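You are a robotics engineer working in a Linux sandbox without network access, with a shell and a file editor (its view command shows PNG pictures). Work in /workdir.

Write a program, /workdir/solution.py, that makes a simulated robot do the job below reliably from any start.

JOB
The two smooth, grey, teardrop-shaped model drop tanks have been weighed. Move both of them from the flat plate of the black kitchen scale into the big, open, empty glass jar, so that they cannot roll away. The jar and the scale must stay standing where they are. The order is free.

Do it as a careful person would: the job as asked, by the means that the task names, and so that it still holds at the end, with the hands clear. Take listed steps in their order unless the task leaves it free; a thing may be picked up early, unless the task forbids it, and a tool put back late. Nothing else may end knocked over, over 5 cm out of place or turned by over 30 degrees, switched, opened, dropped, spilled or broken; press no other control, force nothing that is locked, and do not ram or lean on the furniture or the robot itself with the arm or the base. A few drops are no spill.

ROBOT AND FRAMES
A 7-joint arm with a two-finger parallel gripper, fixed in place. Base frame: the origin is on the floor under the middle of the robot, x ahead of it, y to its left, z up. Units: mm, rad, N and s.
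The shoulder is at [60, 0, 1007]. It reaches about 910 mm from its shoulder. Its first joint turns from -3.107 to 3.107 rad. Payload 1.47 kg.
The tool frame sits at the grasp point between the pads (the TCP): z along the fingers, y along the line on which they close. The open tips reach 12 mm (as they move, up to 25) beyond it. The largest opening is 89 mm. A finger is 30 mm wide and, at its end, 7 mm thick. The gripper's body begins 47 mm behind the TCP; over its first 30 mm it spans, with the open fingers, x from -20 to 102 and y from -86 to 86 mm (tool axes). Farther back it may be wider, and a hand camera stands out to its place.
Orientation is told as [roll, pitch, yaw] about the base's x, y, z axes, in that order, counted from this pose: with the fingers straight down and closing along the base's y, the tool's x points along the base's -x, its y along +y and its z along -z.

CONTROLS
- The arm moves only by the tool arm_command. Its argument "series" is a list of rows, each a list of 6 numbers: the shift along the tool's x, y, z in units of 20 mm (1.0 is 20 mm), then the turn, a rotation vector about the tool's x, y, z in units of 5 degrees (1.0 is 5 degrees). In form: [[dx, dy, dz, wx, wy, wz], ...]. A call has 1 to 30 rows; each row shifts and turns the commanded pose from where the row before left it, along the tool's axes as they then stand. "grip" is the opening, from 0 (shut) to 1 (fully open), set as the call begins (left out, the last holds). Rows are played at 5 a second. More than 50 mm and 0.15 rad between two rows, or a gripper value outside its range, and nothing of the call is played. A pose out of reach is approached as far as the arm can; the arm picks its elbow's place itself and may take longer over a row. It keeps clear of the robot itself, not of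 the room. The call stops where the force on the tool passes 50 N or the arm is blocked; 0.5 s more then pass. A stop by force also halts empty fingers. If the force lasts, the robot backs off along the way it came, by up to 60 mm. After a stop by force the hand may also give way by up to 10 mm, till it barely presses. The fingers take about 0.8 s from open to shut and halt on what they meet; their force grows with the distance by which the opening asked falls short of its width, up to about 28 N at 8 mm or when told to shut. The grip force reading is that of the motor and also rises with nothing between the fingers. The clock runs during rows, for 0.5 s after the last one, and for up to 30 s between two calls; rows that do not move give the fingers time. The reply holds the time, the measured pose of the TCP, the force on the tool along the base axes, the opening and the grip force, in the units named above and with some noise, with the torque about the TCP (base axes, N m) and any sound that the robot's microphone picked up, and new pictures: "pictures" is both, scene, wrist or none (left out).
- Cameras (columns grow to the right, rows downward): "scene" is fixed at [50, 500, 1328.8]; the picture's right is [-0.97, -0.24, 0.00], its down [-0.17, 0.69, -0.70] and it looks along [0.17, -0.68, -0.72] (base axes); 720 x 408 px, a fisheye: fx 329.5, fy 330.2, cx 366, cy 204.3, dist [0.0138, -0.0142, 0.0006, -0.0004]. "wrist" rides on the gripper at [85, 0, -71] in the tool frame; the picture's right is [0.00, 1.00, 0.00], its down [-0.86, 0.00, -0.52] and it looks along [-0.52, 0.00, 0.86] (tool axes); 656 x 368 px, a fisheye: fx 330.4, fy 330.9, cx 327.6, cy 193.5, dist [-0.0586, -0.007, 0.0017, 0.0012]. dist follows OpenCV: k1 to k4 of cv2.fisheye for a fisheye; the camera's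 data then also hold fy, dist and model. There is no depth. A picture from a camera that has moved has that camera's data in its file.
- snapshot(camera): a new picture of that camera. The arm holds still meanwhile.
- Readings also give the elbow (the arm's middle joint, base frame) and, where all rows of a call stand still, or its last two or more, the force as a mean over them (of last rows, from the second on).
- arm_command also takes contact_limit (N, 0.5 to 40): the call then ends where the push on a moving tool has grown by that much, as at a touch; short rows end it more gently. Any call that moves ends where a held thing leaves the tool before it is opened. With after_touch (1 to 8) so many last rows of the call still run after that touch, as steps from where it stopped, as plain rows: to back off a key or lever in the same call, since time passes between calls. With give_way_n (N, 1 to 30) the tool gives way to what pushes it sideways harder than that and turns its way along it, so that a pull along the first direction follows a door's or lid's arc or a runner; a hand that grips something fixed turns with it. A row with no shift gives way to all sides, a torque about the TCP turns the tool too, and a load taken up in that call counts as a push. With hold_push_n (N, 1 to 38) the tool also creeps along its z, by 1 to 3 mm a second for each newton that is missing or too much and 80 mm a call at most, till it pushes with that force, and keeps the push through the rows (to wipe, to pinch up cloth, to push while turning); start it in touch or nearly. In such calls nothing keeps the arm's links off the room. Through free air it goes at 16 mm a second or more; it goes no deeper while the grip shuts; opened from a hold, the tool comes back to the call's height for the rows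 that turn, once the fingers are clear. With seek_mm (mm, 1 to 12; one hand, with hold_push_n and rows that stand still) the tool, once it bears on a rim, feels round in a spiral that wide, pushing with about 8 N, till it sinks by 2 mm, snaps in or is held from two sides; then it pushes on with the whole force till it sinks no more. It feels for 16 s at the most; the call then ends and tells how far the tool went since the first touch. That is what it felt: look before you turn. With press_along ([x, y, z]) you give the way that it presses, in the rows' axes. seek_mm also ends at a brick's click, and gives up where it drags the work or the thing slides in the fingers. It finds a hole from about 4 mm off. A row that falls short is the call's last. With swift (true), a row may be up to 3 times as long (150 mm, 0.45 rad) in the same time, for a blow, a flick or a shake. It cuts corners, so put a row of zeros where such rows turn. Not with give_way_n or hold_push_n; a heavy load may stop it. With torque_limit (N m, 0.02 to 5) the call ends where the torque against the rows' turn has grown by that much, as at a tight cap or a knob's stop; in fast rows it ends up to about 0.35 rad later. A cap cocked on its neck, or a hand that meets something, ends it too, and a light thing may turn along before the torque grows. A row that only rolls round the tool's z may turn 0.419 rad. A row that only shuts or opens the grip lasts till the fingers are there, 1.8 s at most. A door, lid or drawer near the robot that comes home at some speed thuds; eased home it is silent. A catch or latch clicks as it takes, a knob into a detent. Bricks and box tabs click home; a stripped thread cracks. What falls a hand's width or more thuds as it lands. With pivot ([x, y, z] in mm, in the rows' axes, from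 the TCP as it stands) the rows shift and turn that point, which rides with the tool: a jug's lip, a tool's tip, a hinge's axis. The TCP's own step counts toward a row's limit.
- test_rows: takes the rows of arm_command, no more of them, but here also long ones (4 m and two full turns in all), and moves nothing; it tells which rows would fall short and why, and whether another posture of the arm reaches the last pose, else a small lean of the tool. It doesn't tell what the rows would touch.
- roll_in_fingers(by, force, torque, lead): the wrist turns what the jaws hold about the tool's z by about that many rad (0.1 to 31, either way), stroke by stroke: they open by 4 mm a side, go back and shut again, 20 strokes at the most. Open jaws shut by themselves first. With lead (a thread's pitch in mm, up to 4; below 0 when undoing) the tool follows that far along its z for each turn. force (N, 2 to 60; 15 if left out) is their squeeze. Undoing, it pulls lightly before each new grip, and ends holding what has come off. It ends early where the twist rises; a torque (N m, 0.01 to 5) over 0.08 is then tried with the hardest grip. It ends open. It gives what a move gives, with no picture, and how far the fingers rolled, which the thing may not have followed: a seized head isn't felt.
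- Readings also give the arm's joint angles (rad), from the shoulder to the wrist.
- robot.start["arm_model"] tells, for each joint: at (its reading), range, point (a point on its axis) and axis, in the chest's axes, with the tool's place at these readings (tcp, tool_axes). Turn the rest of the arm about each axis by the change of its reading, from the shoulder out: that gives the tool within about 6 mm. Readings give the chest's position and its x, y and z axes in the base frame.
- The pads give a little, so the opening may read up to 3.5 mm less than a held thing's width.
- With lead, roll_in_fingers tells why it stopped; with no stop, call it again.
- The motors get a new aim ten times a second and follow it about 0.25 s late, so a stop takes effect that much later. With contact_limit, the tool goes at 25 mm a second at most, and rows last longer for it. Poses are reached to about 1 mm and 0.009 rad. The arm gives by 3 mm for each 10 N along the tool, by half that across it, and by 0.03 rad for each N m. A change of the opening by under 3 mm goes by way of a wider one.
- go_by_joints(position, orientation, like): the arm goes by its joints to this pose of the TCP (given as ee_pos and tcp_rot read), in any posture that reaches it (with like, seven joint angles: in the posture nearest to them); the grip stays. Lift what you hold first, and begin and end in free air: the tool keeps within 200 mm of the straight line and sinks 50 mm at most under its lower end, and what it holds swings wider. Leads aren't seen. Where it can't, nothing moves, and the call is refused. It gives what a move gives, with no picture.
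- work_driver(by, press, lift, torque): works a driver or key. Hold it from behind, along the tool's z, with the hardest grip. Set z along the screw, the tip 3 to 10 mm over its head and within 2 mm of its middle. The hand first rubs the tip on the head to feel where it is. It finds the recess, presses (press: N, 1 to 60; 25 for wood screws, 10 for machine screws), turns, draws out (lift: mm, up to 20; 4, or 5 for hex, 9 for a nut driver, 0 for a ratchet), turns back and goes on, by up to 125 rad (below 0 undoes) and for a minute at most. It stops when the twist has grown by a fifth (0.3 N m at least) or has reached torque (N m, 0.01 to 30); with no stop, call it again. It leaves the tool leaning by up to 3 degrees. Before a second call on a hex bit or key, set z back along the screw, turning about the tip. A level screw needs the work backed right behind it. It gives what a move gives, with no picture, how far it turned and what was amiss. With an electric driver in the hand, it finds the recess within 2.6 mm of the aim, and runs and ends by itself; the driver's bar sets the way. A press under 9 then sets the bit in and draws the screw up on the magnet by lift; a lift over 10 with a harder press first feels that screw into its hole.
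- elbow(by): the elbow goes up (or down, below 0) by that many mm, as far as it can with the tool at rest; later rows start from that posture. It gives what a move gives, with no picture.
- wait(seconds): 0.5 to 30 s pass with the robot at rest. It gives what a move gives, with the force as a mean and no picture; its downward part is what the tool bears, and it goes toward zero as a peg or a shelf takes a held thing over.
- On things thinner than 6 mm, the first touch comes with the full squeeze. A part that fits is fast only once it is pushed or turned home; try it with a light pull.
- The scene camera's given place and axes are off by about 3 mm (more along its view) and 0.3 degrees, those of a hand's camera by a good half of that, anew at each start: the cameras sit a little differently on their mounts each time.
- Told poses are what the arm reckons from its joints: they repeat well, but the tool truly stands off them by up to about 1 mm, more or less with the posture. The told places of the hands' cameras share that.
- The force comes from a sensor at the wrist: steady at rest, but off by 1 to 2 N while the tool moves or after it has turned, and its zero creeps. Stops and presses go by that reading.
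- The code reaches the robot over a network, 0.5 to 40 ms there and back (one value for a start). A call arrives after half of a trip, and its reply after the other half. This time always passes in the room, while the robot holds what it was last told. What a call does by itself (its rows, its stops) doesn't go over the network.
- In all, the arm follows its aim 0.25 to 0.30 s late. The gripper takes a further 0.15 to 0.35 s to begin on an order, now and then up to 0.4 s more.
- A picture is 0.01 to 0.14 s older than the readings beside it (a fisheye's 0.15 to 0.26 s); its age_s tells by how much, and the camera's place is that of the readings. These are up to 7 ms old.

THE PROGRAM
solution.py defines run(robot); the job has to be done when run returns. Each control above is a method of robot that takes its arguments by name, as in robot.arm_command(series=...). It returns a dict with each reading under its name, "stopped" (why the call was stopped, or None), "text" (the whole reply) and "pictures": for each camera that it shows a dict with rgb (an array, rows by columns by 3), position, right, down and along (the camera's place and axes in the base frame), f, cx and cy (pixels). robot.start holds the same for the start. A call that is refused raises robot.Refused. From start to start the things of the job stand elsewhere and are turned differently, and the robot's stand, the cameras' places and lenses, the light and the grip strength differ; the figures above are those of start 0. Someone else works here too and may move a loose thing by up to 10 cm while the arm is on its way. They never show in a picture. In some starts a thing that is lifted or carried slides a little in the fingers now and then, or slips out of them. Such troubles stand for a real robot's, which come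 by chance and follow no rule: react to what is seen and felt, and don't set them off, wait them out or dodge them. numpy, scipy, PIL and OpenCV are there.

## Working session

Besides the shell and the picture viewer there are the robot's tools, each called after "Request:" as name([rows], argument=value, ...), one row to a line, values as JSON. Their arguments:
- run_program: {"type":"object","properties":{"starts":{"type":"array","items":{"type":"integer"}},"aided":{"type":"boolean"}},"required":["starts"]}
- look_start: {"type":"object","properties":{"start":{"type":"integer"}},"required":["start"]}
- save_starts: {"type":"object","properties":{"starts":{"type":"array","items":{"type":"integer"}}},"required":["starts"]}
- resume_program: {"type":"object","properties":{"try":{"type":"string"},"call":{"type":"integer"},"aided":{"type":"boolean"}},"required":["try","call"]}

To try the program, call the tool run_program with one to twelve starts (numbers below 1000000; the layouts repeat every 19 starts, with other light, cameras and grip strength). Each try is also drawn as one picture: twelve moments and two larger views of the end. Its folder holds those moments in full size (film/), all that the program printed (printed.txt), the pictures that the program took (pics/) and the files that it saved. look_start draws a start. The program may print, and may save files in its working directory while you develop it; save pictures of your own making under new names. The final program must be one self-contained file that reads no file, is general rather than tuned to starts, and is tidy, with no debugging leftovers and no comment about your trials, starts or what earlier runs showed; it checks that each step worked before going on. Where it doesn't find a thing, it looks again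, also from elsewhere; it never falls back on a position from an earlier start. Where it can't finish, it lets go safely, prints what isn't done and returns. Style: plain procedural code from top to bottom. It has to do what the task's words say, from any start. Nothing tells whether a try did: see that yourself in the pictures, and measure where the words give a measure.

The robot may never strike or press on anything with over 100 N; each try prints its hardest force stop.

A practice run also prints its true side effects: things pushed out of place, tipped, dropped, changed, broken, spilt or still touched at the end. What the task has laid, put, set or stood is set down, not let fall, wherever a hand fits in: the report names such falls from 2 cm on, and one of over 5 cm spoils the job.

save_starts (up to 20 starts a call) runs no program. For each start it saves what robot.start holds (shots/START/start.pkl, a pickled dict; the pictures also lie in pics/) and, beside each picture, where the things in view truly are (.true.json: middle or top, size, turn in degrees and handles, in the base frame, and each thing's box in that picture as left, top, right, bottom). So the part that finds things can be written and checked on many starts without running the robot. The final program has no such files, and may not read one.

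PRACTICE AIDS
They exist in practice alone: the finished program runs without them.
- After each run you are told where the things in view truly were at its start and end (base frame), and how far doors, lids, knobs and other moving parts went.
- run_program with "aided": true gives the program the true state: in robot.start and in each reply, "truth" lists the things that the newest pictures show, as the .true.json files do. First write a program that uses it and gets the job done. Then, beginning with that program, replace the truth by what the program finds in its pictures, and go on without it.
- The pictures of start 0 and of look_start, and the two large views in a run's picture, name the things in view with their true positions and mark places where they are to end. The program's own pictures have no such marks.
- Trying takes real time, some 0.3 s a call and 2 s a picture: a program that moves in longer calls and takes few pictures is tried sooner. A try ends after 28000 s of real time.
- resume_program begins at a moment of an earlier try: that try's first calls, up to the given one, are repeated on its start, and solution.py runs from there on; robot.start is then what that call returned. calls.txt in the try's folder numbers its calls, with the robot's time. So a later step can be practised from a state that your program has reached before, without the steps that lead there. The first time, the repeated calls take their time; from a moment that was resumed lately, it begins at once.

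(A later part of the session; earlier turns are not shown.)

```bash
cd /workdir; python3 -c "
import pickle,json,numpy as np,cv2
W=[];S=[]
for s in range(20):
    d=pickle.load(open(f'shots/{s}/start.pkl','rb'))
    t=json.load(open(f'shots/{s}/pics/000_wrist.true.json'))['things']
    print(s,d['ee_pos'],[(x['name'][-6:],[int(v) for v in x['centre'][:2]],x.get('yaw')) for x in t])
    w=d['pictures']['wrist']; print('    ',w['f'],w['cx'],w['cy'],w['dist'],w['rgb'].shape,(w['position']-d['ee_pos']).round(1),w['along'])
    W.append(w['rgb']);S.append(d['pictures']['scene']['rgb'])
for n,L in (('w',W),('s',S)):
  for k in range(2):
    ims=[cv2.putText(cv2.resize(x,(656,368)),str(i),(5,25),0,1,(255,255,0),2) for i,x in enumerate(L)][1+k*9:10+k*9]
    cv2.imwrite(f'pics/{n}{k}.png',np.vstack([np.hstack(ims[i*3:i*3+3]) for i in range(3)])[...,::-1])
"
```

```text
0 [391.0, -22.3, 1107.5] [('p tank', [549, 333], -120.0), ('te jar', [374, 490], 48.0), ('p tank', [615, 296], -167.0)]
     330.4 327.6 193.5 [-0.0586 -0.007   0.0017  0.0012] (368, 656, 3) [-84.6   0.1  69.4] [ 5.159e-01  5.000e-04 -8.566e-01]
1 [391.6, 5.6, 1091.2] [('p tank', [529, 379], -119.0), ('te jar', [453, 509], 149.0), ('p tank', [587, 284], -61.0), ('button', [558, 240], None)]
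     330.4 327.6 193.5 [-0.0586 -0.007   0.0017  0.0012] (368, 656, 3) [-85.3   0.   69.9] [ 0.5159 -0.0009 -0.8567]
2 [113.6, 464.5, 1098.0] [('p tank', [551, 414], -157.0), ('te jar', [364, 545], 137.0), ('p tank', [554, 310], 28.0)]
     330.4 327.6 193.5 [-0.0586 -0.007   0.0017  0.0012] (368, 656, 3) [-85.2  -0.1  70. ] [ 0.5171 -0.0009 -0.8559]
3 [391.3, -14.9, 1058.1] [('p tank', [522, 328], 7.0), ('te jar', [437, 508], -129.0), ('p tank', [611, 312], -135.0), ('button', [558, 240], None)]
     330.4 327.6 193.5 [-0.0586 -0.007   0.0017  0.0012] (368, 656, 3) [-85.5   0.1  69.6] [ 0.5185  0.0009 -0.8551]
4 [391.4, 14.5, 1113.0] [('p tank', [549, 315], -121.0), ('te jar', [461, 478], 46.0), ('p tank', [622, 263], -99.0), ('button', [593, 204], None)]
     330.4 327.6 193.5 [-0.0586 -0.007   0.0017  0.0012] (368, 656, 3) [-85.2   0.3  69.6] [ 0.5173  0.0029 -0.8559]
5 [389.9, -37.0, 1072.7] [('p tank', [541, 316], -137.0), ('te jar', [266, 471], 155.0), ('p tank', [646, 304], -145.0)]
     330.4 327.6 193.5 [-0.0586 -0.007   0.0017  0.0012] (368, 656, 3) [-84.9  -0.5  69.3] [ 0.5178  0.0021 -0.8555]
6 [372.3, 329.9, 1079.1] [('p tank', [656, 405], -160.0), ('te jar', [484, 588], -125.0), ('p tank', [705, 290], 41.0), ('button', [629, 240], None), (' scale', [650, 340], -45.0)]
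     330.4 327.6 193.5 [-0.0586 -0.007   0.0017  0.0012] (368, 656, 3) [-85.1  -0.3  69.9] [ 0.5176  0.0009 -0.8556]
7 [348.3, 305.0, 1101.4] [('p tank', [571, 381], -64.0), ('te jar', [291, 392], 131.0), ('p tank', [576, 271], 156.0), ('button', [522, 205], None), (' scale', [544, 304], -45.0)]
     330.4 327.6 193.5 [-0.0586 -0.007   0.0017  0.0012] (368, 656, 3) [-85.4  -0.3  69.2] [ 0.5189  0.0027 -0.8549]
8 [383.9, 77.5, 1094.9] [('p tank', [651, 371], -20.0), ('te jar', [384, 451], -67.0), ('p tank', [602, 287], -154.0), ('button', [558, 240], None)]
     330.4 327.6 193.5 [-0.0586 -0.007   0.0017  0.0012] (368, 656, 3) [-85.2  -0.5  69.7] [ 5.165e-01  2.000e-04 -8.563e-01]
9 [385.3, 61.5, 1086.4] [('p tank', [542, 345], 58.0), ('te jar', [387, 362], -34.0), ('p tank', [621, 316], 2.0), ('button', [522, 205], None), (' scale', [544, 304], -45.0)]
     330.4 327.6 193.5 [-0.0586 -0.007   0.0017  0.0012] (368, 656, 3) [-85.2  -0.3  69.7] [ 5.179e-01 -1.000e-04 -8.554e-01]
10 [197.8, 332.5, 1140.7] [('p tank', [583, 368], -61.0), ('te jar', [384, 583], -168.0), ('p tank', [686, 403], -151.0)]
     330.4 327.6 193.5 [-0.0586 -0.007   0.0017  0.0012] (368, 656, 3) [-85.2  -0.6  69.5] [ 0.5191  0.0017 -0.8547]
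11 [386.4, 192.4, 1138.6] [('p tank', [625, 384], 23.0), ('te jar', [337, 436], 155.0), ('p tank', [622, 227], 16.0), ('button', [593, 205], None)]
     330.4 327.6 193.5 [-0.0586 -0.007   0.0017  0.0012] (368, 656, 3) [-84.7  -0.7  69.8] [ 0.5132  0.003  -0.8583]
12 [352.5, 228.4, 1096.5] [('p tank', [604, 312], -33.0), ('te jar', [385, 392], -172.0), ('p tank', [531, 234], -159.0), ('button', [523, 204], None), (' scale', [544, 304], -45.0)]
     330.4 327.6 193.5 [-0.0586 -0.007   0.0017  0.0012] (368, 656, 3) [-85.7   0.2  69.2] [ 5.167e-01 -1.000e-04 -8.561e-01]
13 [466.1, 258.1, 1066.6] [('p tank', [585, 341], -48.0), ('te jar', [372, 415], -53.0), ('p tank', [566, 253], 43.0), ('button', [522, 205], None), (' scale', [544, 304], -45.0), (' brush', [580, 467], -37.0), ('l wing', [779, 257], -45.0)]
     330.4 327.6 193.5 [-0.0586 -0.007   0.0017  0.0012] (368, 656, 3) [-85.    0.4  69.7] [ 5.177e-01  3.000e-04 -8.556e-01]
14 [106.5, 443.6, 1130.4] [('p tank', [528, 428], 97.0), ('te jar', [281, 672], -148.0), ('p tank', [580, 368], 45.0)]
     330.4 327.6 193.5 [-0.0586 -0.007   0.0017  0.0012] (368, 656, 3) [-84.7  -0.3  69.8] [ 0.5169 -0.0012 -0.856 ]
15 [375.6, 197.6, 1103.9] [('p tank', [553, 393], -118.0), ('te jar', [326, 581], -107.0), ('p tank', [578, 270], -109.0), ('button', [558, 240], None), (' scale', [580, 340], -45.0)]
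     330.4 327.6 193.5 [-0.0586 -0.007   0.0017  0.0012] (368, 656, 3) [-85.4   0.   69.8] [ 0.5174  0.001  -0.8558]
16 [365.1, 317.6, 1106.3] [('p tank', [541, 367], 158.0), ('te jar', [381, 535], -52.0), ('p tank', [481, 297], 131.0), ('button', [522, 205], None), (' scale', [544, 304], -45.0), (' brush', [580, 467], -37.0)]
     330.4 327.6 193.5 [-0.0586 -0.007   0.0017  0.0012] (368, 656, 3) [-85.3  -0.3  69.8] [ 0.5163  0.0018 -0.8565]
17 [128.0, 460.2, 1132.4] [('p tank', [588, 300], 136.0), ('te jar', [394, 343], -130.0), ('p tank', [663, 362], 113.0)]
     330.4 327.6 193.5 [-0.0586 -0.007   0.0017  0.0012] (368, 656, 3) [-85.2   0.2  69.7] [ 0.5157 -0.0022 -0.8568]
18 [389.2, 41.1, 1086.0] [('p tank', [633, 372], -112.0), ('te jar', [300, 488], -143.0), ('p tank', [662, 267], 54.0), ('button', [593, 205], None)]
     330.4 327.6 193.5 [-0.0586 -0.007   0.0017  0.0012] (368, 656, 3) [-85.3   0.1  69.5] [ 0.5163 -0.0023 -0.8564]
19 [85.7, 521.8, 1058.0] [('p tank', [549, 333], -120.0), ('te jar', [374, 490], 48.0), ('p tank', [615, 296], -167.0)]
     330.4 327.6 193.5 [-0.0586 -0.007   0.0017  0.0012] (368, 656, 3) [-85.2  -0.4  69.7] [ 5.169e-01 -8.000e-04 -8.561e-01]
```

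View /workdir/pics/w0.png

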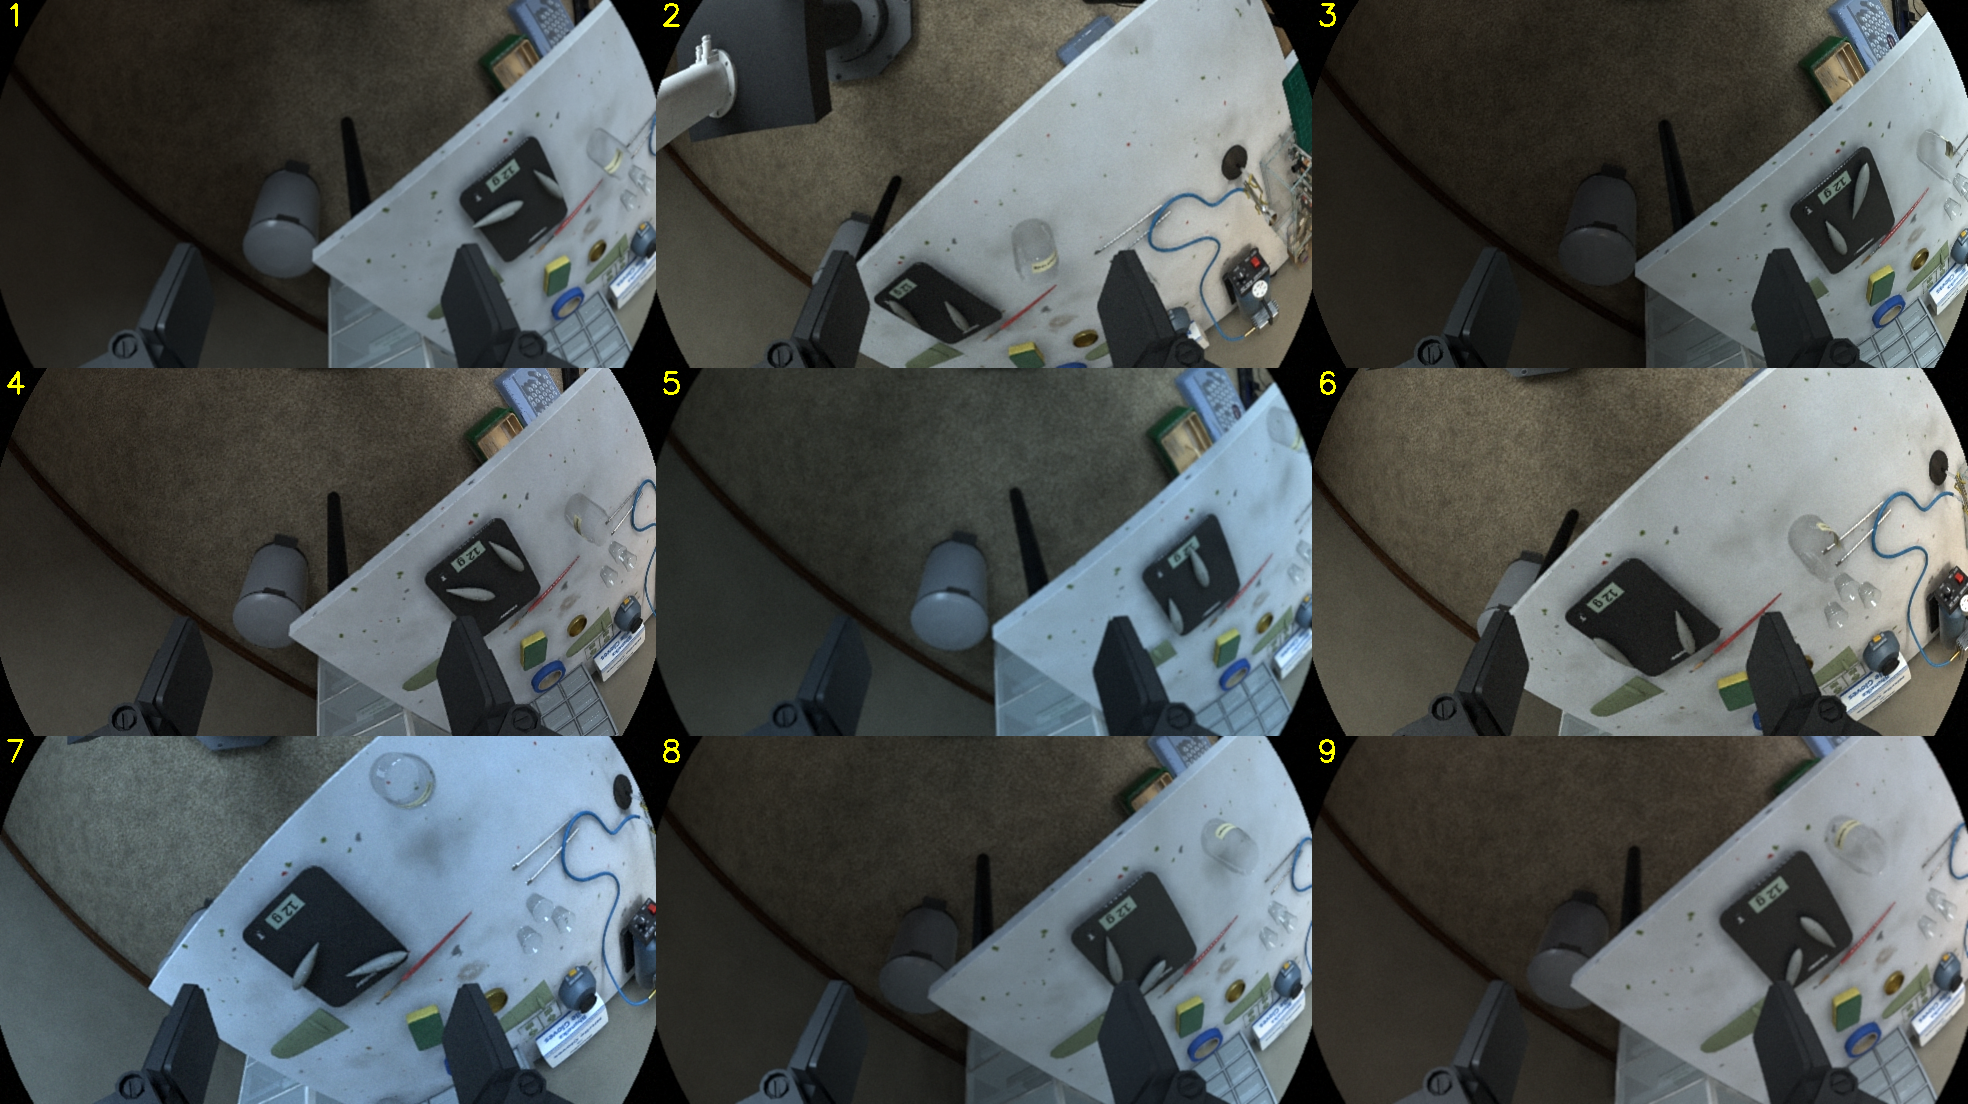

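View /workdir/pics/w1.png

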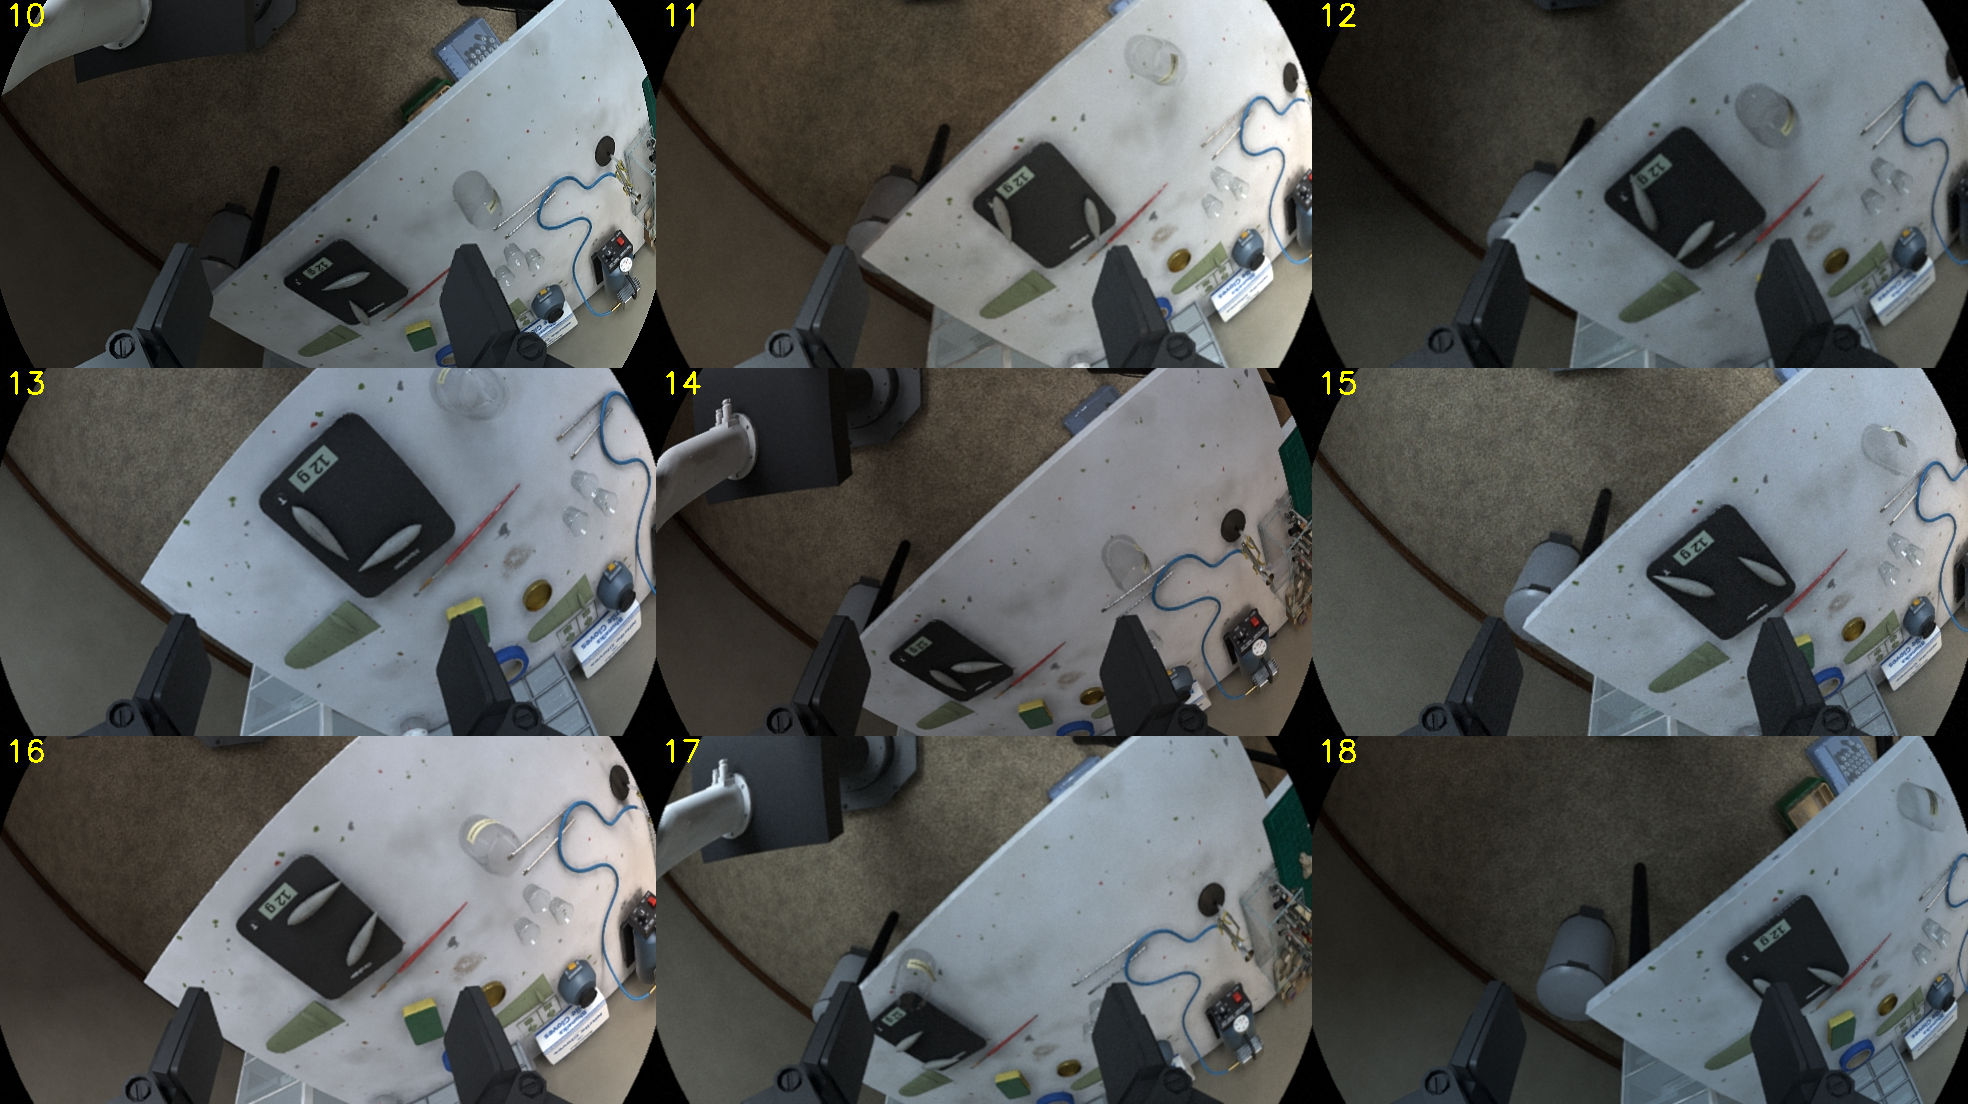

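View /workdir/pics/s0.png

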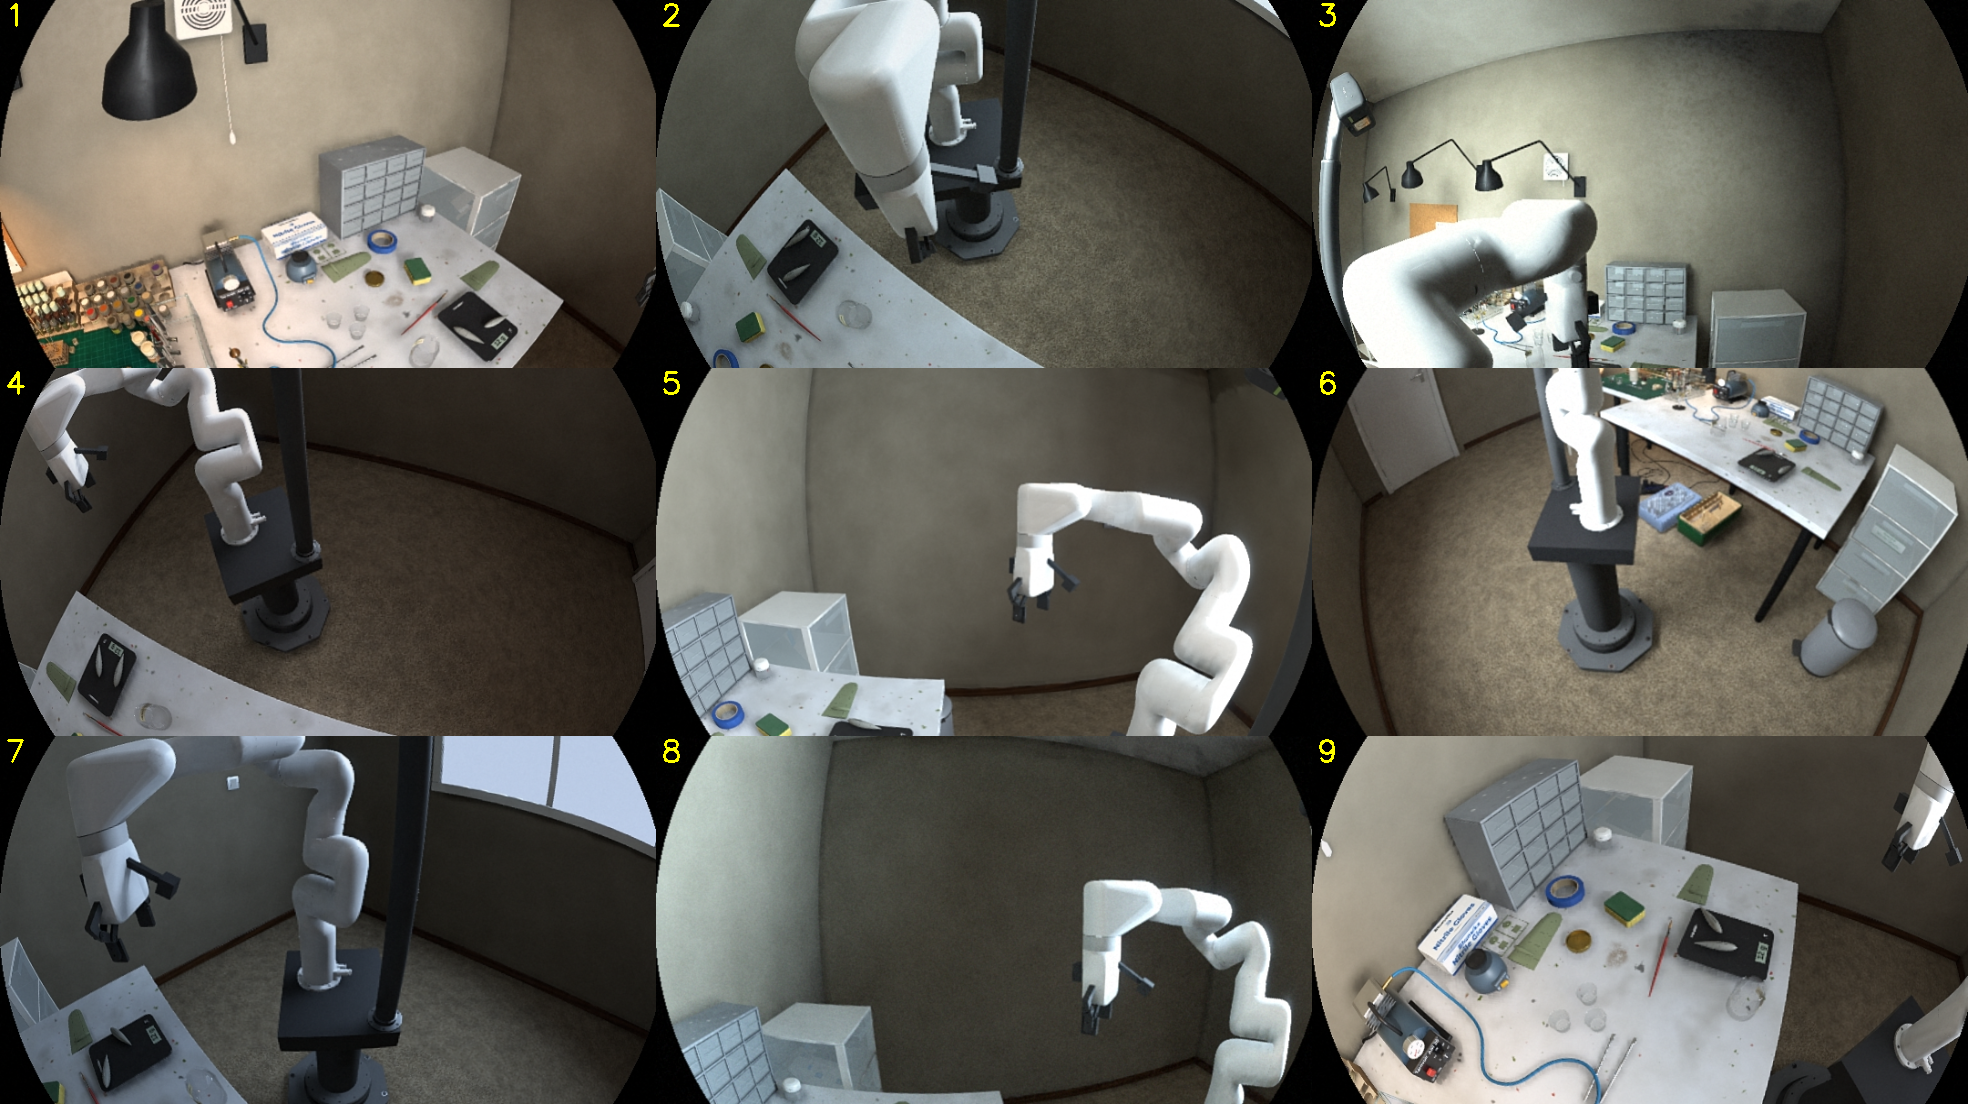

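```bash
mkdir -p /workdir/dev; cd /workdir; cat > dev/base.py <<'EOF'
import pickle
import cv2
import numpy as np
from scipy.spatial.transform import Rotation as Rot

DOWN = np.diag([-1.0, 1.0, -1.0])
UP = np.array([0.0, 0.0, 1.0])
CAM = np.array([85.0, 0, -70.0])

def pose_of(r):
    return np.array(r["ee_pos"], float), Rot.from_euler("xyz", r["tcp_rot"]).as_matrix() @ DOWN

def rows_to(p0, R0, p1, R1, step=35.0, turn=0.12):
    rv = Rot.from_matrix(R0.T @ R1).as_rotvec()
    n = int(max(1, np.ceil(np.linalg.norm(p1 - p0) / step), np.ceil(np.linalg.norm(rv) / turn)))
    rows = []
    for i in range(n):
        R = R0 @ Rot.from_rotvec(rv * i / n).as_matrix()
        rows.append([*(R.T @ (p1 - p0) / n / 20), *(np.degrees(rv) / n / 5)])
    return [[float(v) for v in r] for r in rows]

def move(robot, r, p, R, step=35.0, turn=0.12, **kw):
    rows = rows_to(*pose_of(r), np.array(p, float), R, step, turn)
    for i in range(0, len(rows), 30):
        r = robot.arm_command(series=rows[i:i + 30], **kw)
        if r["stopped"]:
            print("stopped", r["stopped"]); break
    q, Q = pose_of(r)
    print("move err", (q - p).round(1), np.degrees(Rot.from_matrix(Q.T @ R).magnitude()).round(2), r["joint angles"], r["width"], r["wrist_force"])
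    return r

def tool(heading, tilt):
    """camera side (tool x) toward heading; tilt>0 swings z toward heading"""
    d = np.array([np.cos(heading), np.sin(heading), 0])
    z = np.sin(tilt) * d - np.cos(tilt) * UP
    x = np.cos(tilt) * d + np.sin(tilt) * UP
    return np.column_stack([x, np.cross(z, x), z])

def view_pose(target, dist, R):
    along = R @ np.array([-0.517, 0, 0.856])
    return np.array(target) - dist * along - R @ CAM
EOF
cat dev/base.py - > solution.py <<'EOF'

def run(robot):
    r = robot.start
    T = r["truth"]
    print(T)
    jar = np.array([374., 490, 786])
    shots = []
    def snap(name):
        robot.wait(seconds=0.5)
        s = robot.snapshot(camera="wrist")
        shots.append((name, s))
        return s
    a = np.radians
    for name, tgt, dist, h, t in [("over", [470, 420, 750], 400, 225, 25), ("scale", [580, 320, 760], 250, 215, 30), ("tank", [549, 333, 769], 175, 215, 25),
                            ("tank", [549, 333, 769], 165, 150, 0), ("tank", [549, 333, 769], 190, 150, -25),
                            ("up", [549, 333, 769], 330, 225, 0),
                            ("jar", jar, 300, 235, 31), ("jar", jar, 220, 235, 31), ("jar", jar, 220, 235, 0), ("jar", jar, 220, 235, -20), ("jar", jar, 220, 235, -40)]:
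        R = tool(a(h), a(t))
        p = view_pose(tgt, dist, R)
        print(name, p.round())
        r = move(robot, r, p, R)
        s = snap(name)
    print(r["text"]); print(s["text"], s.keys())
    print(robot.test_rows(series=[[0, 0, -3, 0, 0, 0], [-30, 0, 0, 0, 0, 0]]))
    pickle.dump(shots, open("shots1.pkl", "wb"))
EOF
```

```text
(no output)
```

Request:
run_program(starts=[0], aided=true)

```text
start 0: the program ran to its end; ended at 34 s after 34 calls; force stops 0; side effects: none; picture: runs/002_start0/film.png
truly, at the start (base frame, mm): model drop tank middle [549.0, 333.0, 769.0], turned -120.0 degrees; waste jar middle [374.0, 490.0, 786.0], turned 48.0 degrees; model drop tank middle [615.0, 296.0, 769.0], turned -167.0 degrees
truly, at the end (base frame, mm): model drop tank middle [549.0, 333.0, 769.0], turned -120.0 degrees; waste jar middle [374.0, 490.0, 786.0], turned 48.0 degrees; model drop tank middle [615.0, 296.0, 769.0], turned -167.0 degrees; kitchen scale middle [580.0, 340.0, 749.0], turned -45.0 degrees; kitchen scale tare button middle [558.0, 240.0, 759.0], slid to -0.0 (shut 0.0, open 2.0); paint stirrer middle [396.0, 686.0, 742.0], turned -47.0 degrees; art brush middle [615.0, 502.0, 745.0], turned -37.0 degrees; paint stirrer middle [414.0, 718.0, 742.0], turned -41.0 degrees; spare mixing cup middle [502.0, 693.0, 759.0], turned -5.0 degrees; spare mixing cup middle [565.0, 693.0, 759.0], turned 35.0 degrees; spare mixing cup middle [523.0, 764.0, 759.0], turned -45.0 degrees
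truly, parts that move: kitchen scale tare button slides from 0 (shut) to 2 (open) mm: -0 at the start, -0 to -0 on the way, -0 at the end
, 2.403, -2.142, 0.113, -1.215] 88.8 [0.2, 0.1, 0.1]
clock: 32.8
ee_pos: [318.1, 409.8, 858.4]
tcp_rot: [0.0, -0.703, 0.962]
wrist_force: [0.2, 0.1, 0.1]
ft_torque: [-0.03, 0.01, 0.01]
width: 88.8
grip_force: 0.1
joint angles: [-0.281, 0.236, 1.148, 2.403, -2.142, 0.113, -1.215]
elbow: [159.0, 21.0, 1287.3]
joints allow a turn about the tool's z of: [5.236, -2.967]
chest position: [-0.1, 0.0, 1006.9]
chest axes: [[1.0, 0.0, 0.0001], [0.0, 1.0, 0.0], [-0.0001, 0.0, 1.0]]
taken dict_keys(['stopped', 'text', 'taken', 'truth', 'pictures'])
{'stopped': None, 'text': 'would fall short: row 2 (row 2: the arm is stretched; short by 162.0 mm and 0.0 rad; no clear posture reaches the last pose from here)', 'would fall short': 'row 2 (row 2: the arm is stretched; short by 162.0 mm and 0.0 rad; no clear posture reaches the last pose from here)', 'truth': [{'name': 'model drop tank', 'centre': [549.0, 333.0, 769.0], 'size': [103.0, 20.0, 24.0], 'yaw': -120.0, 'tilt': 1, 'foot_top_z': [757.0, 782.0]}, {'name': 'waste jar', 'centre': [374.0, 490.0, 786.0], 'size': [68.0, 68.0, 92.0], 'yaw': 48.0, 'tilt': 0, 'foot_top_z': [740.0, 832.0]}, {'name': 'model drop tank', 'centre': [615.0, 296.0, 769.0], 'size': [102.0, 20.0, 24.0], 'yaw': -167.0, 'tilt': 1, 'foot_top_z': [757.0, 782.0]}, {'name': 'kitchen scale', 'centre': [580.0, 340.0, 749.0], 'size': [170.0, 220.0, 18.0], 'yaw': -45.0, 'tilt': 0, 'foot_top_z': [740.0, 758.0]}, {'name': 'kitchen scale tare button', 'centre': [558.0, 240.0, 759.0], 'handles': [[558.0, 240.0, 761.0]], 'moves': 'slides', 'axis': [0.0, 0.0, -1.0], 'now': -0.0, 'shut_open': [0.0, 2.0]}, {'name': 'paint stirrer', 'centre': [396.0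, 686.0, 742.0], 'size': [151.0, 8.0, 5.0], 'yaw': -47.0, 'tilt': 0, 'foot_top_z': [740.0, 745.0]}, {'name': 'art brush', 'centre': [615.0, 502.0, 745.0], 'size': [225.0, 9.0, 10.0], 'yaw': -37.0, 'tilt': 0, 'foot_top_z': [740.0, 750.0]}, {'name': 'paint stirrer', 'centre': [414.0, 718.0, 742.0], 'size': [151.0, 8.0, 5.0], 'yaw': -41.0, 'tilt': 0, 'foot_top_z': [740.0, 745.0]}, {'name': 'spare mixing cup', 'centre': [502.0, 693.0, 759.0], 'size': [44.0, 43.0, 38.0], 'yaw': -5.0, 'tilt': 0, 'foot_top_z': [740.0, 778.0]}, {'name': 'spare mixing cup', 'centre': [565.0, 693.0, 759.0], 'size': [44.0, 43.0, 38.0], 'yaw': 35.0, 'tilt': 0, 'foot_top_z': [740.0, 778.0]}, {'name': 'spare mixing cup', 'centre': [523.0, 764.0, 759.0], 'size': [44.0, 43.0, 38.0], 'yaw': -45.0, 'tilt': 0, 'foot_top_z': [740.0, 778.0]}], 'pictures': {}}
```

```bash
cd /workdir; ls runs/002_start0 runs/002_start0/*/; grep -a "move err" runs/002_start0/printed.txt; cat > dev/mont.py <<'EOF'
import sys,cv2,numpy as np
def mont(ims,cols,out):
    h=max(i.shape[0] for i in ims); w=max(i.shape[1] for i in ims)
    ims=[cv2.copyMakeBorder(i,0,h-i.shape[0],0,w-i.shape[1],0) for i in ims]
    while len(ims)%cols: ims.append(ims[0]*0)
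    cv2.imwrite(out,np.vstack([np.hstack(ims[i:i+cols]) for i in range(0,len(ims),cols)])[...,::-1])
EOF
python3 -c "
import sys; sys.path.insert(0,'dev')
from mont import *
import pickle,glob
S=pickle.load(open(glob.glob('runs/002_start0/**/shots1.pkl',recursive=True)[0],'rb'))
I=[s['pictures']['wrist']['rgb'] for n,s in S]
mont([I[i] for i in (0,1,2,3)],2,'pics/a.png')
mont([cv2.resize(I[i][83:303,217:437],None,fx=2.5,fy=2.5,interpolation=cv2.INTER_CUBIC) for i in (2,3,4,7,8,10)],3,'pics/b.png')
"
```

```text
runs/002_start0:
calls.txt
film
film.png
pics
printed.txt
shots1.pkl
solution.py

runs/002_start0/film/:
00_0s.png
01_6s.png
02_6s.png
03_13s.png
04_13s.png
05_19s.png
06_19s.png
07_26s.png
08_26s.png
09_32s.png
10_32s.png
11_34s.png

runs/002_start0/pics/:
000_scene.json
000_scene.png
000_wrist.json
000_wrist.png
003_wrist.json
003_wrist.png
007_wrist.json
007_wrist.png
010_wrist.json
010_wrist.png
014_wrist.json
014_wrist.png
017_wrist.json
017_wrist.png
021_wrist.json
021_wrist.png
024_wrist.json
024_wrist.png
028_wrist.json
028_wrist.png
031_wrist.json
031_wrist.png
035_wrist.json
035_wrist.png
038_wrist.json
038_wrist.png
move err [ -8.8 -50.9   6.3] 5.95 [0.723, 0.929, 0.108, 0.358, -0.08, 2.244, -3.067] 88.8 [0.1, 0.8, -0.6]
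move err [-129.    27.2  130.7] 8.51 [0.688, 0.929, 0.138, 0.414, -0.101, 2.199, -3.075] 88.8 [-0.2, 0.3, -0.2]
move err [-29.    5.1  55.6] 1.8 [0.576, 1.213, 0.377, 0.323, -0.333, 2.046, -3.077] 88.8 [0.4, 0.4, -0.1]
move err [ 0.3 -0.5  0.3] 0.35 [0.155, 0.611, 0.541, 1.662, -0.363, 0.974, -1.798] 88.8 [-0.2, -0.1, 0.7]
move err [-0.3  0.7 -0.6] 0.32 [0.466, 0.459, 0.389, 1.874, -0.796, 0.902, -1.274] 88.8 [-0.1, -0.4, 0.4]
move err [-0.7 -0.5 -0.3] 0.19 [-0.625, 0.405, 1.372, 1.845, -0.424, 1.241, -3.054] 88.8 [0.1, 0.2, -0.3]
move err [ 25.8 -66.8  -0.2] 8.53 [0.716, 1.063, 0.843, 0.456, -0.667, 2.149, -2.974] 88.8 [0.0, 0.9, -0.8]
move err [ 20.4 -61.6  72.7] 7.91 [0.773, 1.101, 0.806, 0.374, -0.667, 2.173, -2.997] 88.8 [0.3, 0.6, -0.3]
move err [-0.8  0.5  0.4] 0.17 [0.04, 0.705, 1.222, 1.754, -0.712, 1.206, -2.639] 88.8 [0.2, 0.3, -0.7]
move err [-0.3 -0.4 -0.1] 0.3 [-0.393, 0.475, 1.429, 2.276, -0.901, 0.6, -2.45] 88.8 [0.9, 0.0, 0.1]
move err [0.4 0.1 0.2] 0.3 [-0.281, 0.236, 1.148, 2.403, -2.142, 0.113, -1.215] 88.8 [0.2, 0.1, 0.1]
```

View /workdir/pics/a.png

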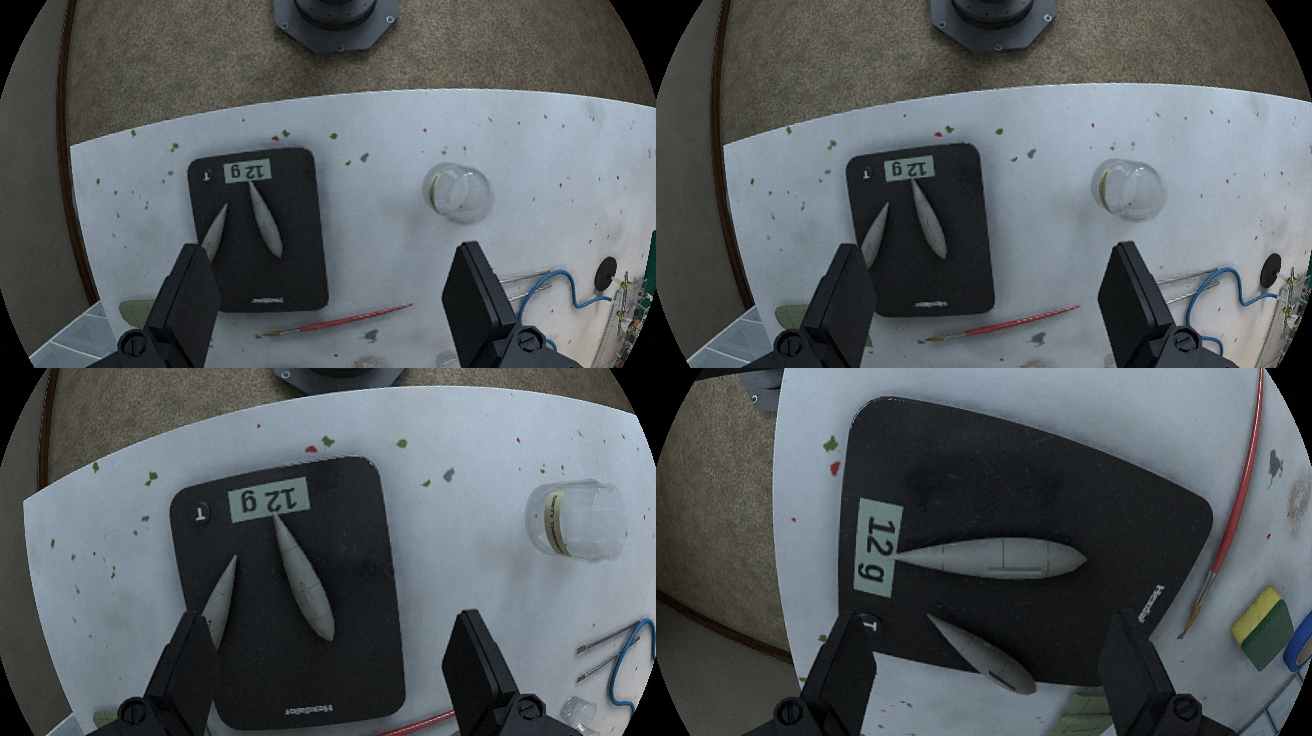

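View /workdir/pics/b.png

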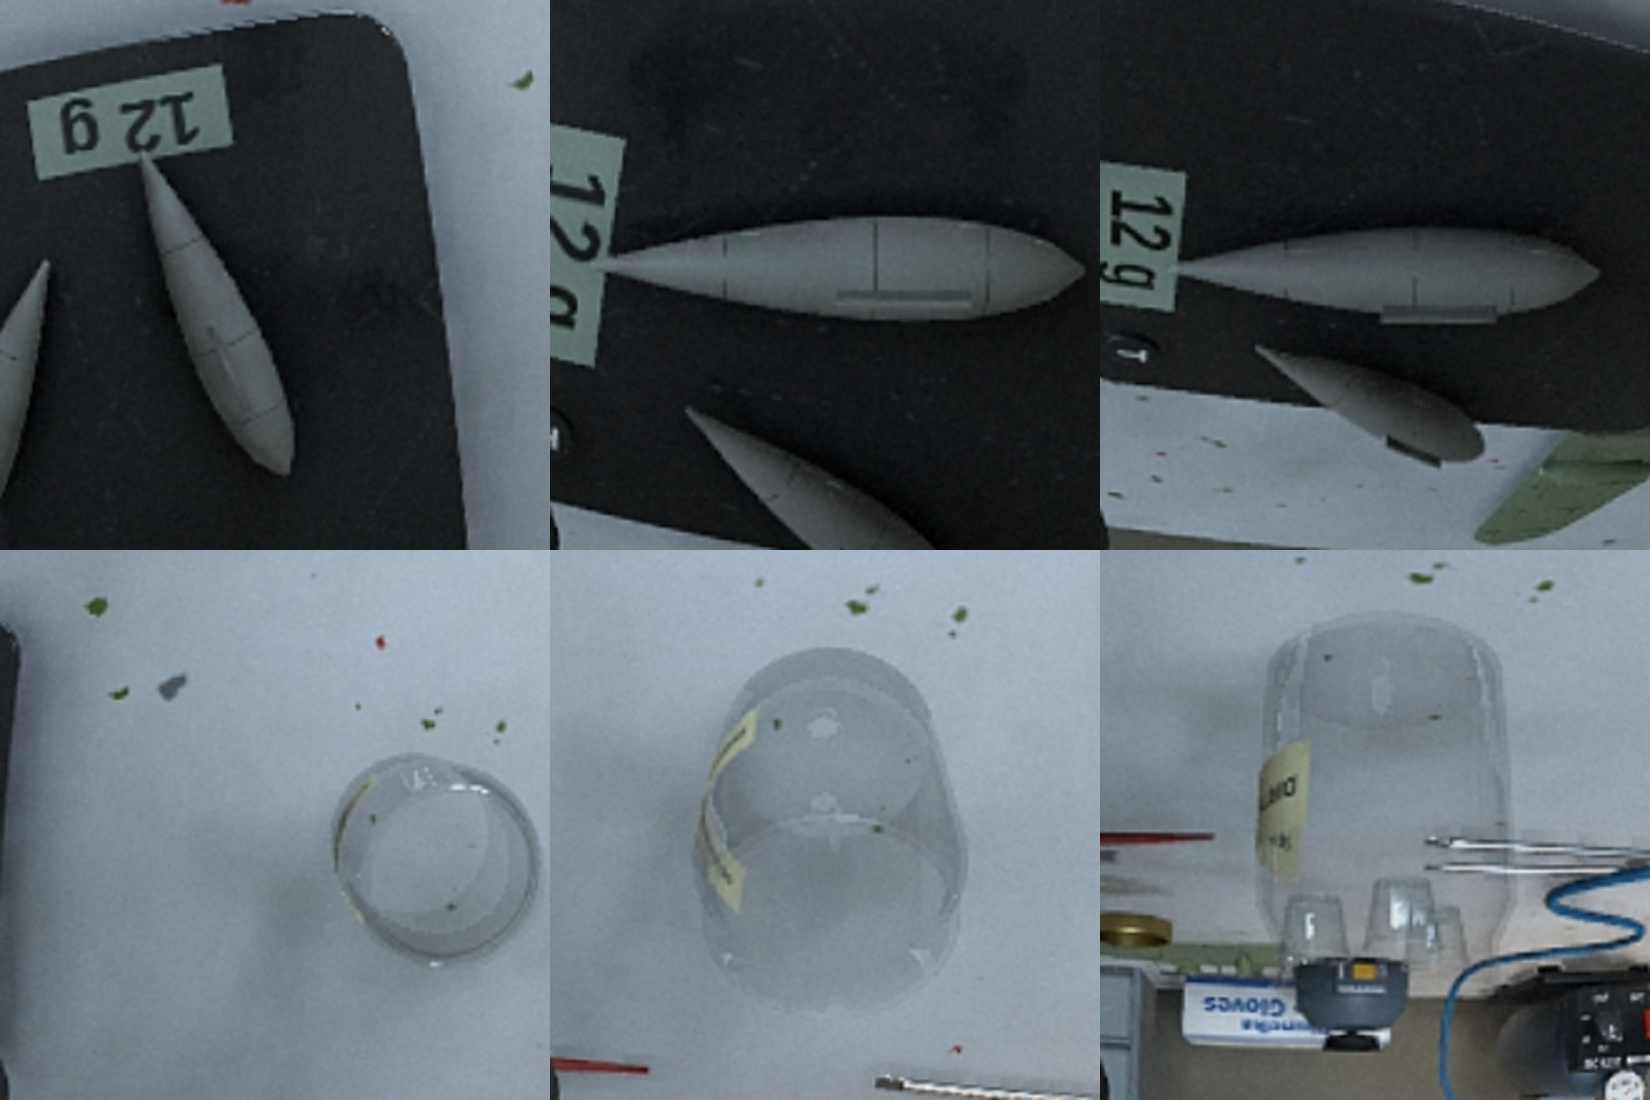

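```bash
cd /workdir; cat > dev/cam.py <<'EOF'
import numpy as np, cv2
def project(pic, points):
    q = (np.asarray(points, float) - pic["position"]) @ np.array([pic["right"], pic["down"], pic["along"]]).T
    r = np.hypot(q[..., 0], q[..., 1]) + 1e-9
    t = np.arctan2(r, q[..., 2])
    k = pic["dist"]; t2 = t * t
    s = t * (1 + t2 * (k[0] + t2 * (k[1] + t2 * (k[2] + t2 * k[3])))) / r
    return np.stack([pic["cx"] + pic["f"] * s * q[..., 0], pic["cy"] + pic["fy"] * s * q[..., 1]], -1)
def plane(pic, o, ex, ey, xs, ys):
    P=np.array(o)+xs[None,:,None]*np.array(ex)+ys[:,None,None]*np.array(ey)
    uv=project(pic,P).astype(np.float32)
    return cv2.remap(pic['rgb'],uv[...,0],uv[...,1],cv2.INTER_CUBIC)
EOF
cat > dev/m1.py <<'EOF'
from cam import *; from mont import *
import pickle
S=pickle.load(open('../runs/002_start0/shots1.pkl','rb'))
P=[s['pictures']['wrist'] for n,s in S]
c=np.array([549,333,768.]); d=np.array([np.cos(np.radians(-120)),np.sin(np.radians(-120)),0])
ims=[]
for i in (2,3,4):
    p=P[i]; n=np.cross(d,p['position']-c); n/=np.linalg.norm(n)
    xs=np.arange(-60,60,.125); ys=np.arange(-16,16,.125)
    im=plane(p,c,d,n,xs,ys); ims.append(im)
    g=im.astype(float).mean(2); g=cv2.GaussianBlur(g,(0,0),sigmaX=6,sigmaY=2)
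    out=[]
    for x in range(-52,54,4):
        col=np.gradient(g[:,int((x+60)*8)])
        a,b=ys[col.argmax()],ys[col.argmin()]
        out.append(f'{x}:{(b-a)/2:.1f}({(a+b)/2:.1f})')
    print(' '.join(out))
mont([np.clip(i*1.8,0,255).astype(np.uint8) for i in ims],1,'../pics/a.png')
c=np.array([374,490,740.]); ims=[]
for i in (2,9,10):
    p=P[i]; n=np.cross([0,0,1],p['position']-c); n/=np.linalg.norm(n); print(p['position']-c)
    im=plane(p,c,n,[0,0,1],np.arange(-50,50,1/6),np.arange(125,-35,-1/6)).astype(float)
    im=np.clip((im-np.median(im,(0,1)))*4+150,0,255).astype(np.uint8)
    for z in range(0,100,10): cv2.line(im,(0,(125-z)*6),(40,(125-z)*6),(255,0,0))
    for x in range(-40,50,10): cv2.line(im,((50+x)*6,0),((50+x)*6,40),(255,0,0))
    ims.append(im)
mont(ims,3,'../pics/b.png')
EOF
cd dev; python3 m1.py
```

```text
-52:1.3(1.8) -48:3.3(1.1) -44:6.1(1.4) -40:7.4(1.7) -36:8.5(1.4) -32:9.1(1.5) -28:9.6(1.4) -24:10.2(1.4) -20:10.4(1.4) -16:10.7(1.6) -12:10.6(1.4) -8:10.5(1.6) -4:10.1(1.4) 0:9.8(1.5) 4:9.4(1.7) 8:9.1(1.8) 12:8.6(1.8) 16:7.9(1.9) 20:7.2(1.9) 24:6.5(1.9) 28:5.8(1.9) 32:5.0(1.9) 36:4.2(1.9) 40:3.3(1.8) 44:2.4(2.0) 48:5.7(6.9) 52:2.3(10.6)
-52:1.6(1.0) -48:4.1(1.2) -44:6.2(1.2) -40:7.6(1.1) -36:8.5(1.1) -32:9.2(1.2) -28:9.9(1.1) -24:10.2(1.3) -20:10.3(1.4) -16:10.3(1.4) -12:10.3(1.4) -8:10.3(1.4) -4:9.8(1.7) 0:9.6(1.4) 4:9.2(1.8) 8:8.6(1.7) 12:8.1(1.6) 16:7.4(1.5) 20:6.8(1.7) 24:6.1(1.9) 28:5.2(2.0) 32:4.4(2.1) 36:3.6(2.1) 40:2.8(2.1) 44:1.6(2.1) 48:2.4(12.1) 52:-1.3(4.1)
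-52:1.4(1.2) -48:3.8(1.2) -44:6.2(1.4) -40:7.6(1.6) -36:6.9(0.1) -32:9.0(1.4) -28:9.5(1.6) -24:0.5(-9.6) -20:0.5(-9.6) -16:11.0(0.9) -12:11.0(1.0) -8:11.0(1.0) -4:11.0(1.0) 0:9.5(2.0) 4:9.1(2.0) 8:8.7(2.1) 12:8.1(2.3) 16:7.3(2.3) 20:5.7(1.3) 24:6.2(2.4) 28:5.5(2.4) 32:4.6(2.4) 36:3.8(2.4) 40:2.6(2.7) 44:1.7(2.8) 48:11.4(4.0) 52:-0.9(8.0)
[ 130.2 -163.7  256.9]
[ -98.1 -140.1  183.9]
[-118.6 -170.8  116.4]
```

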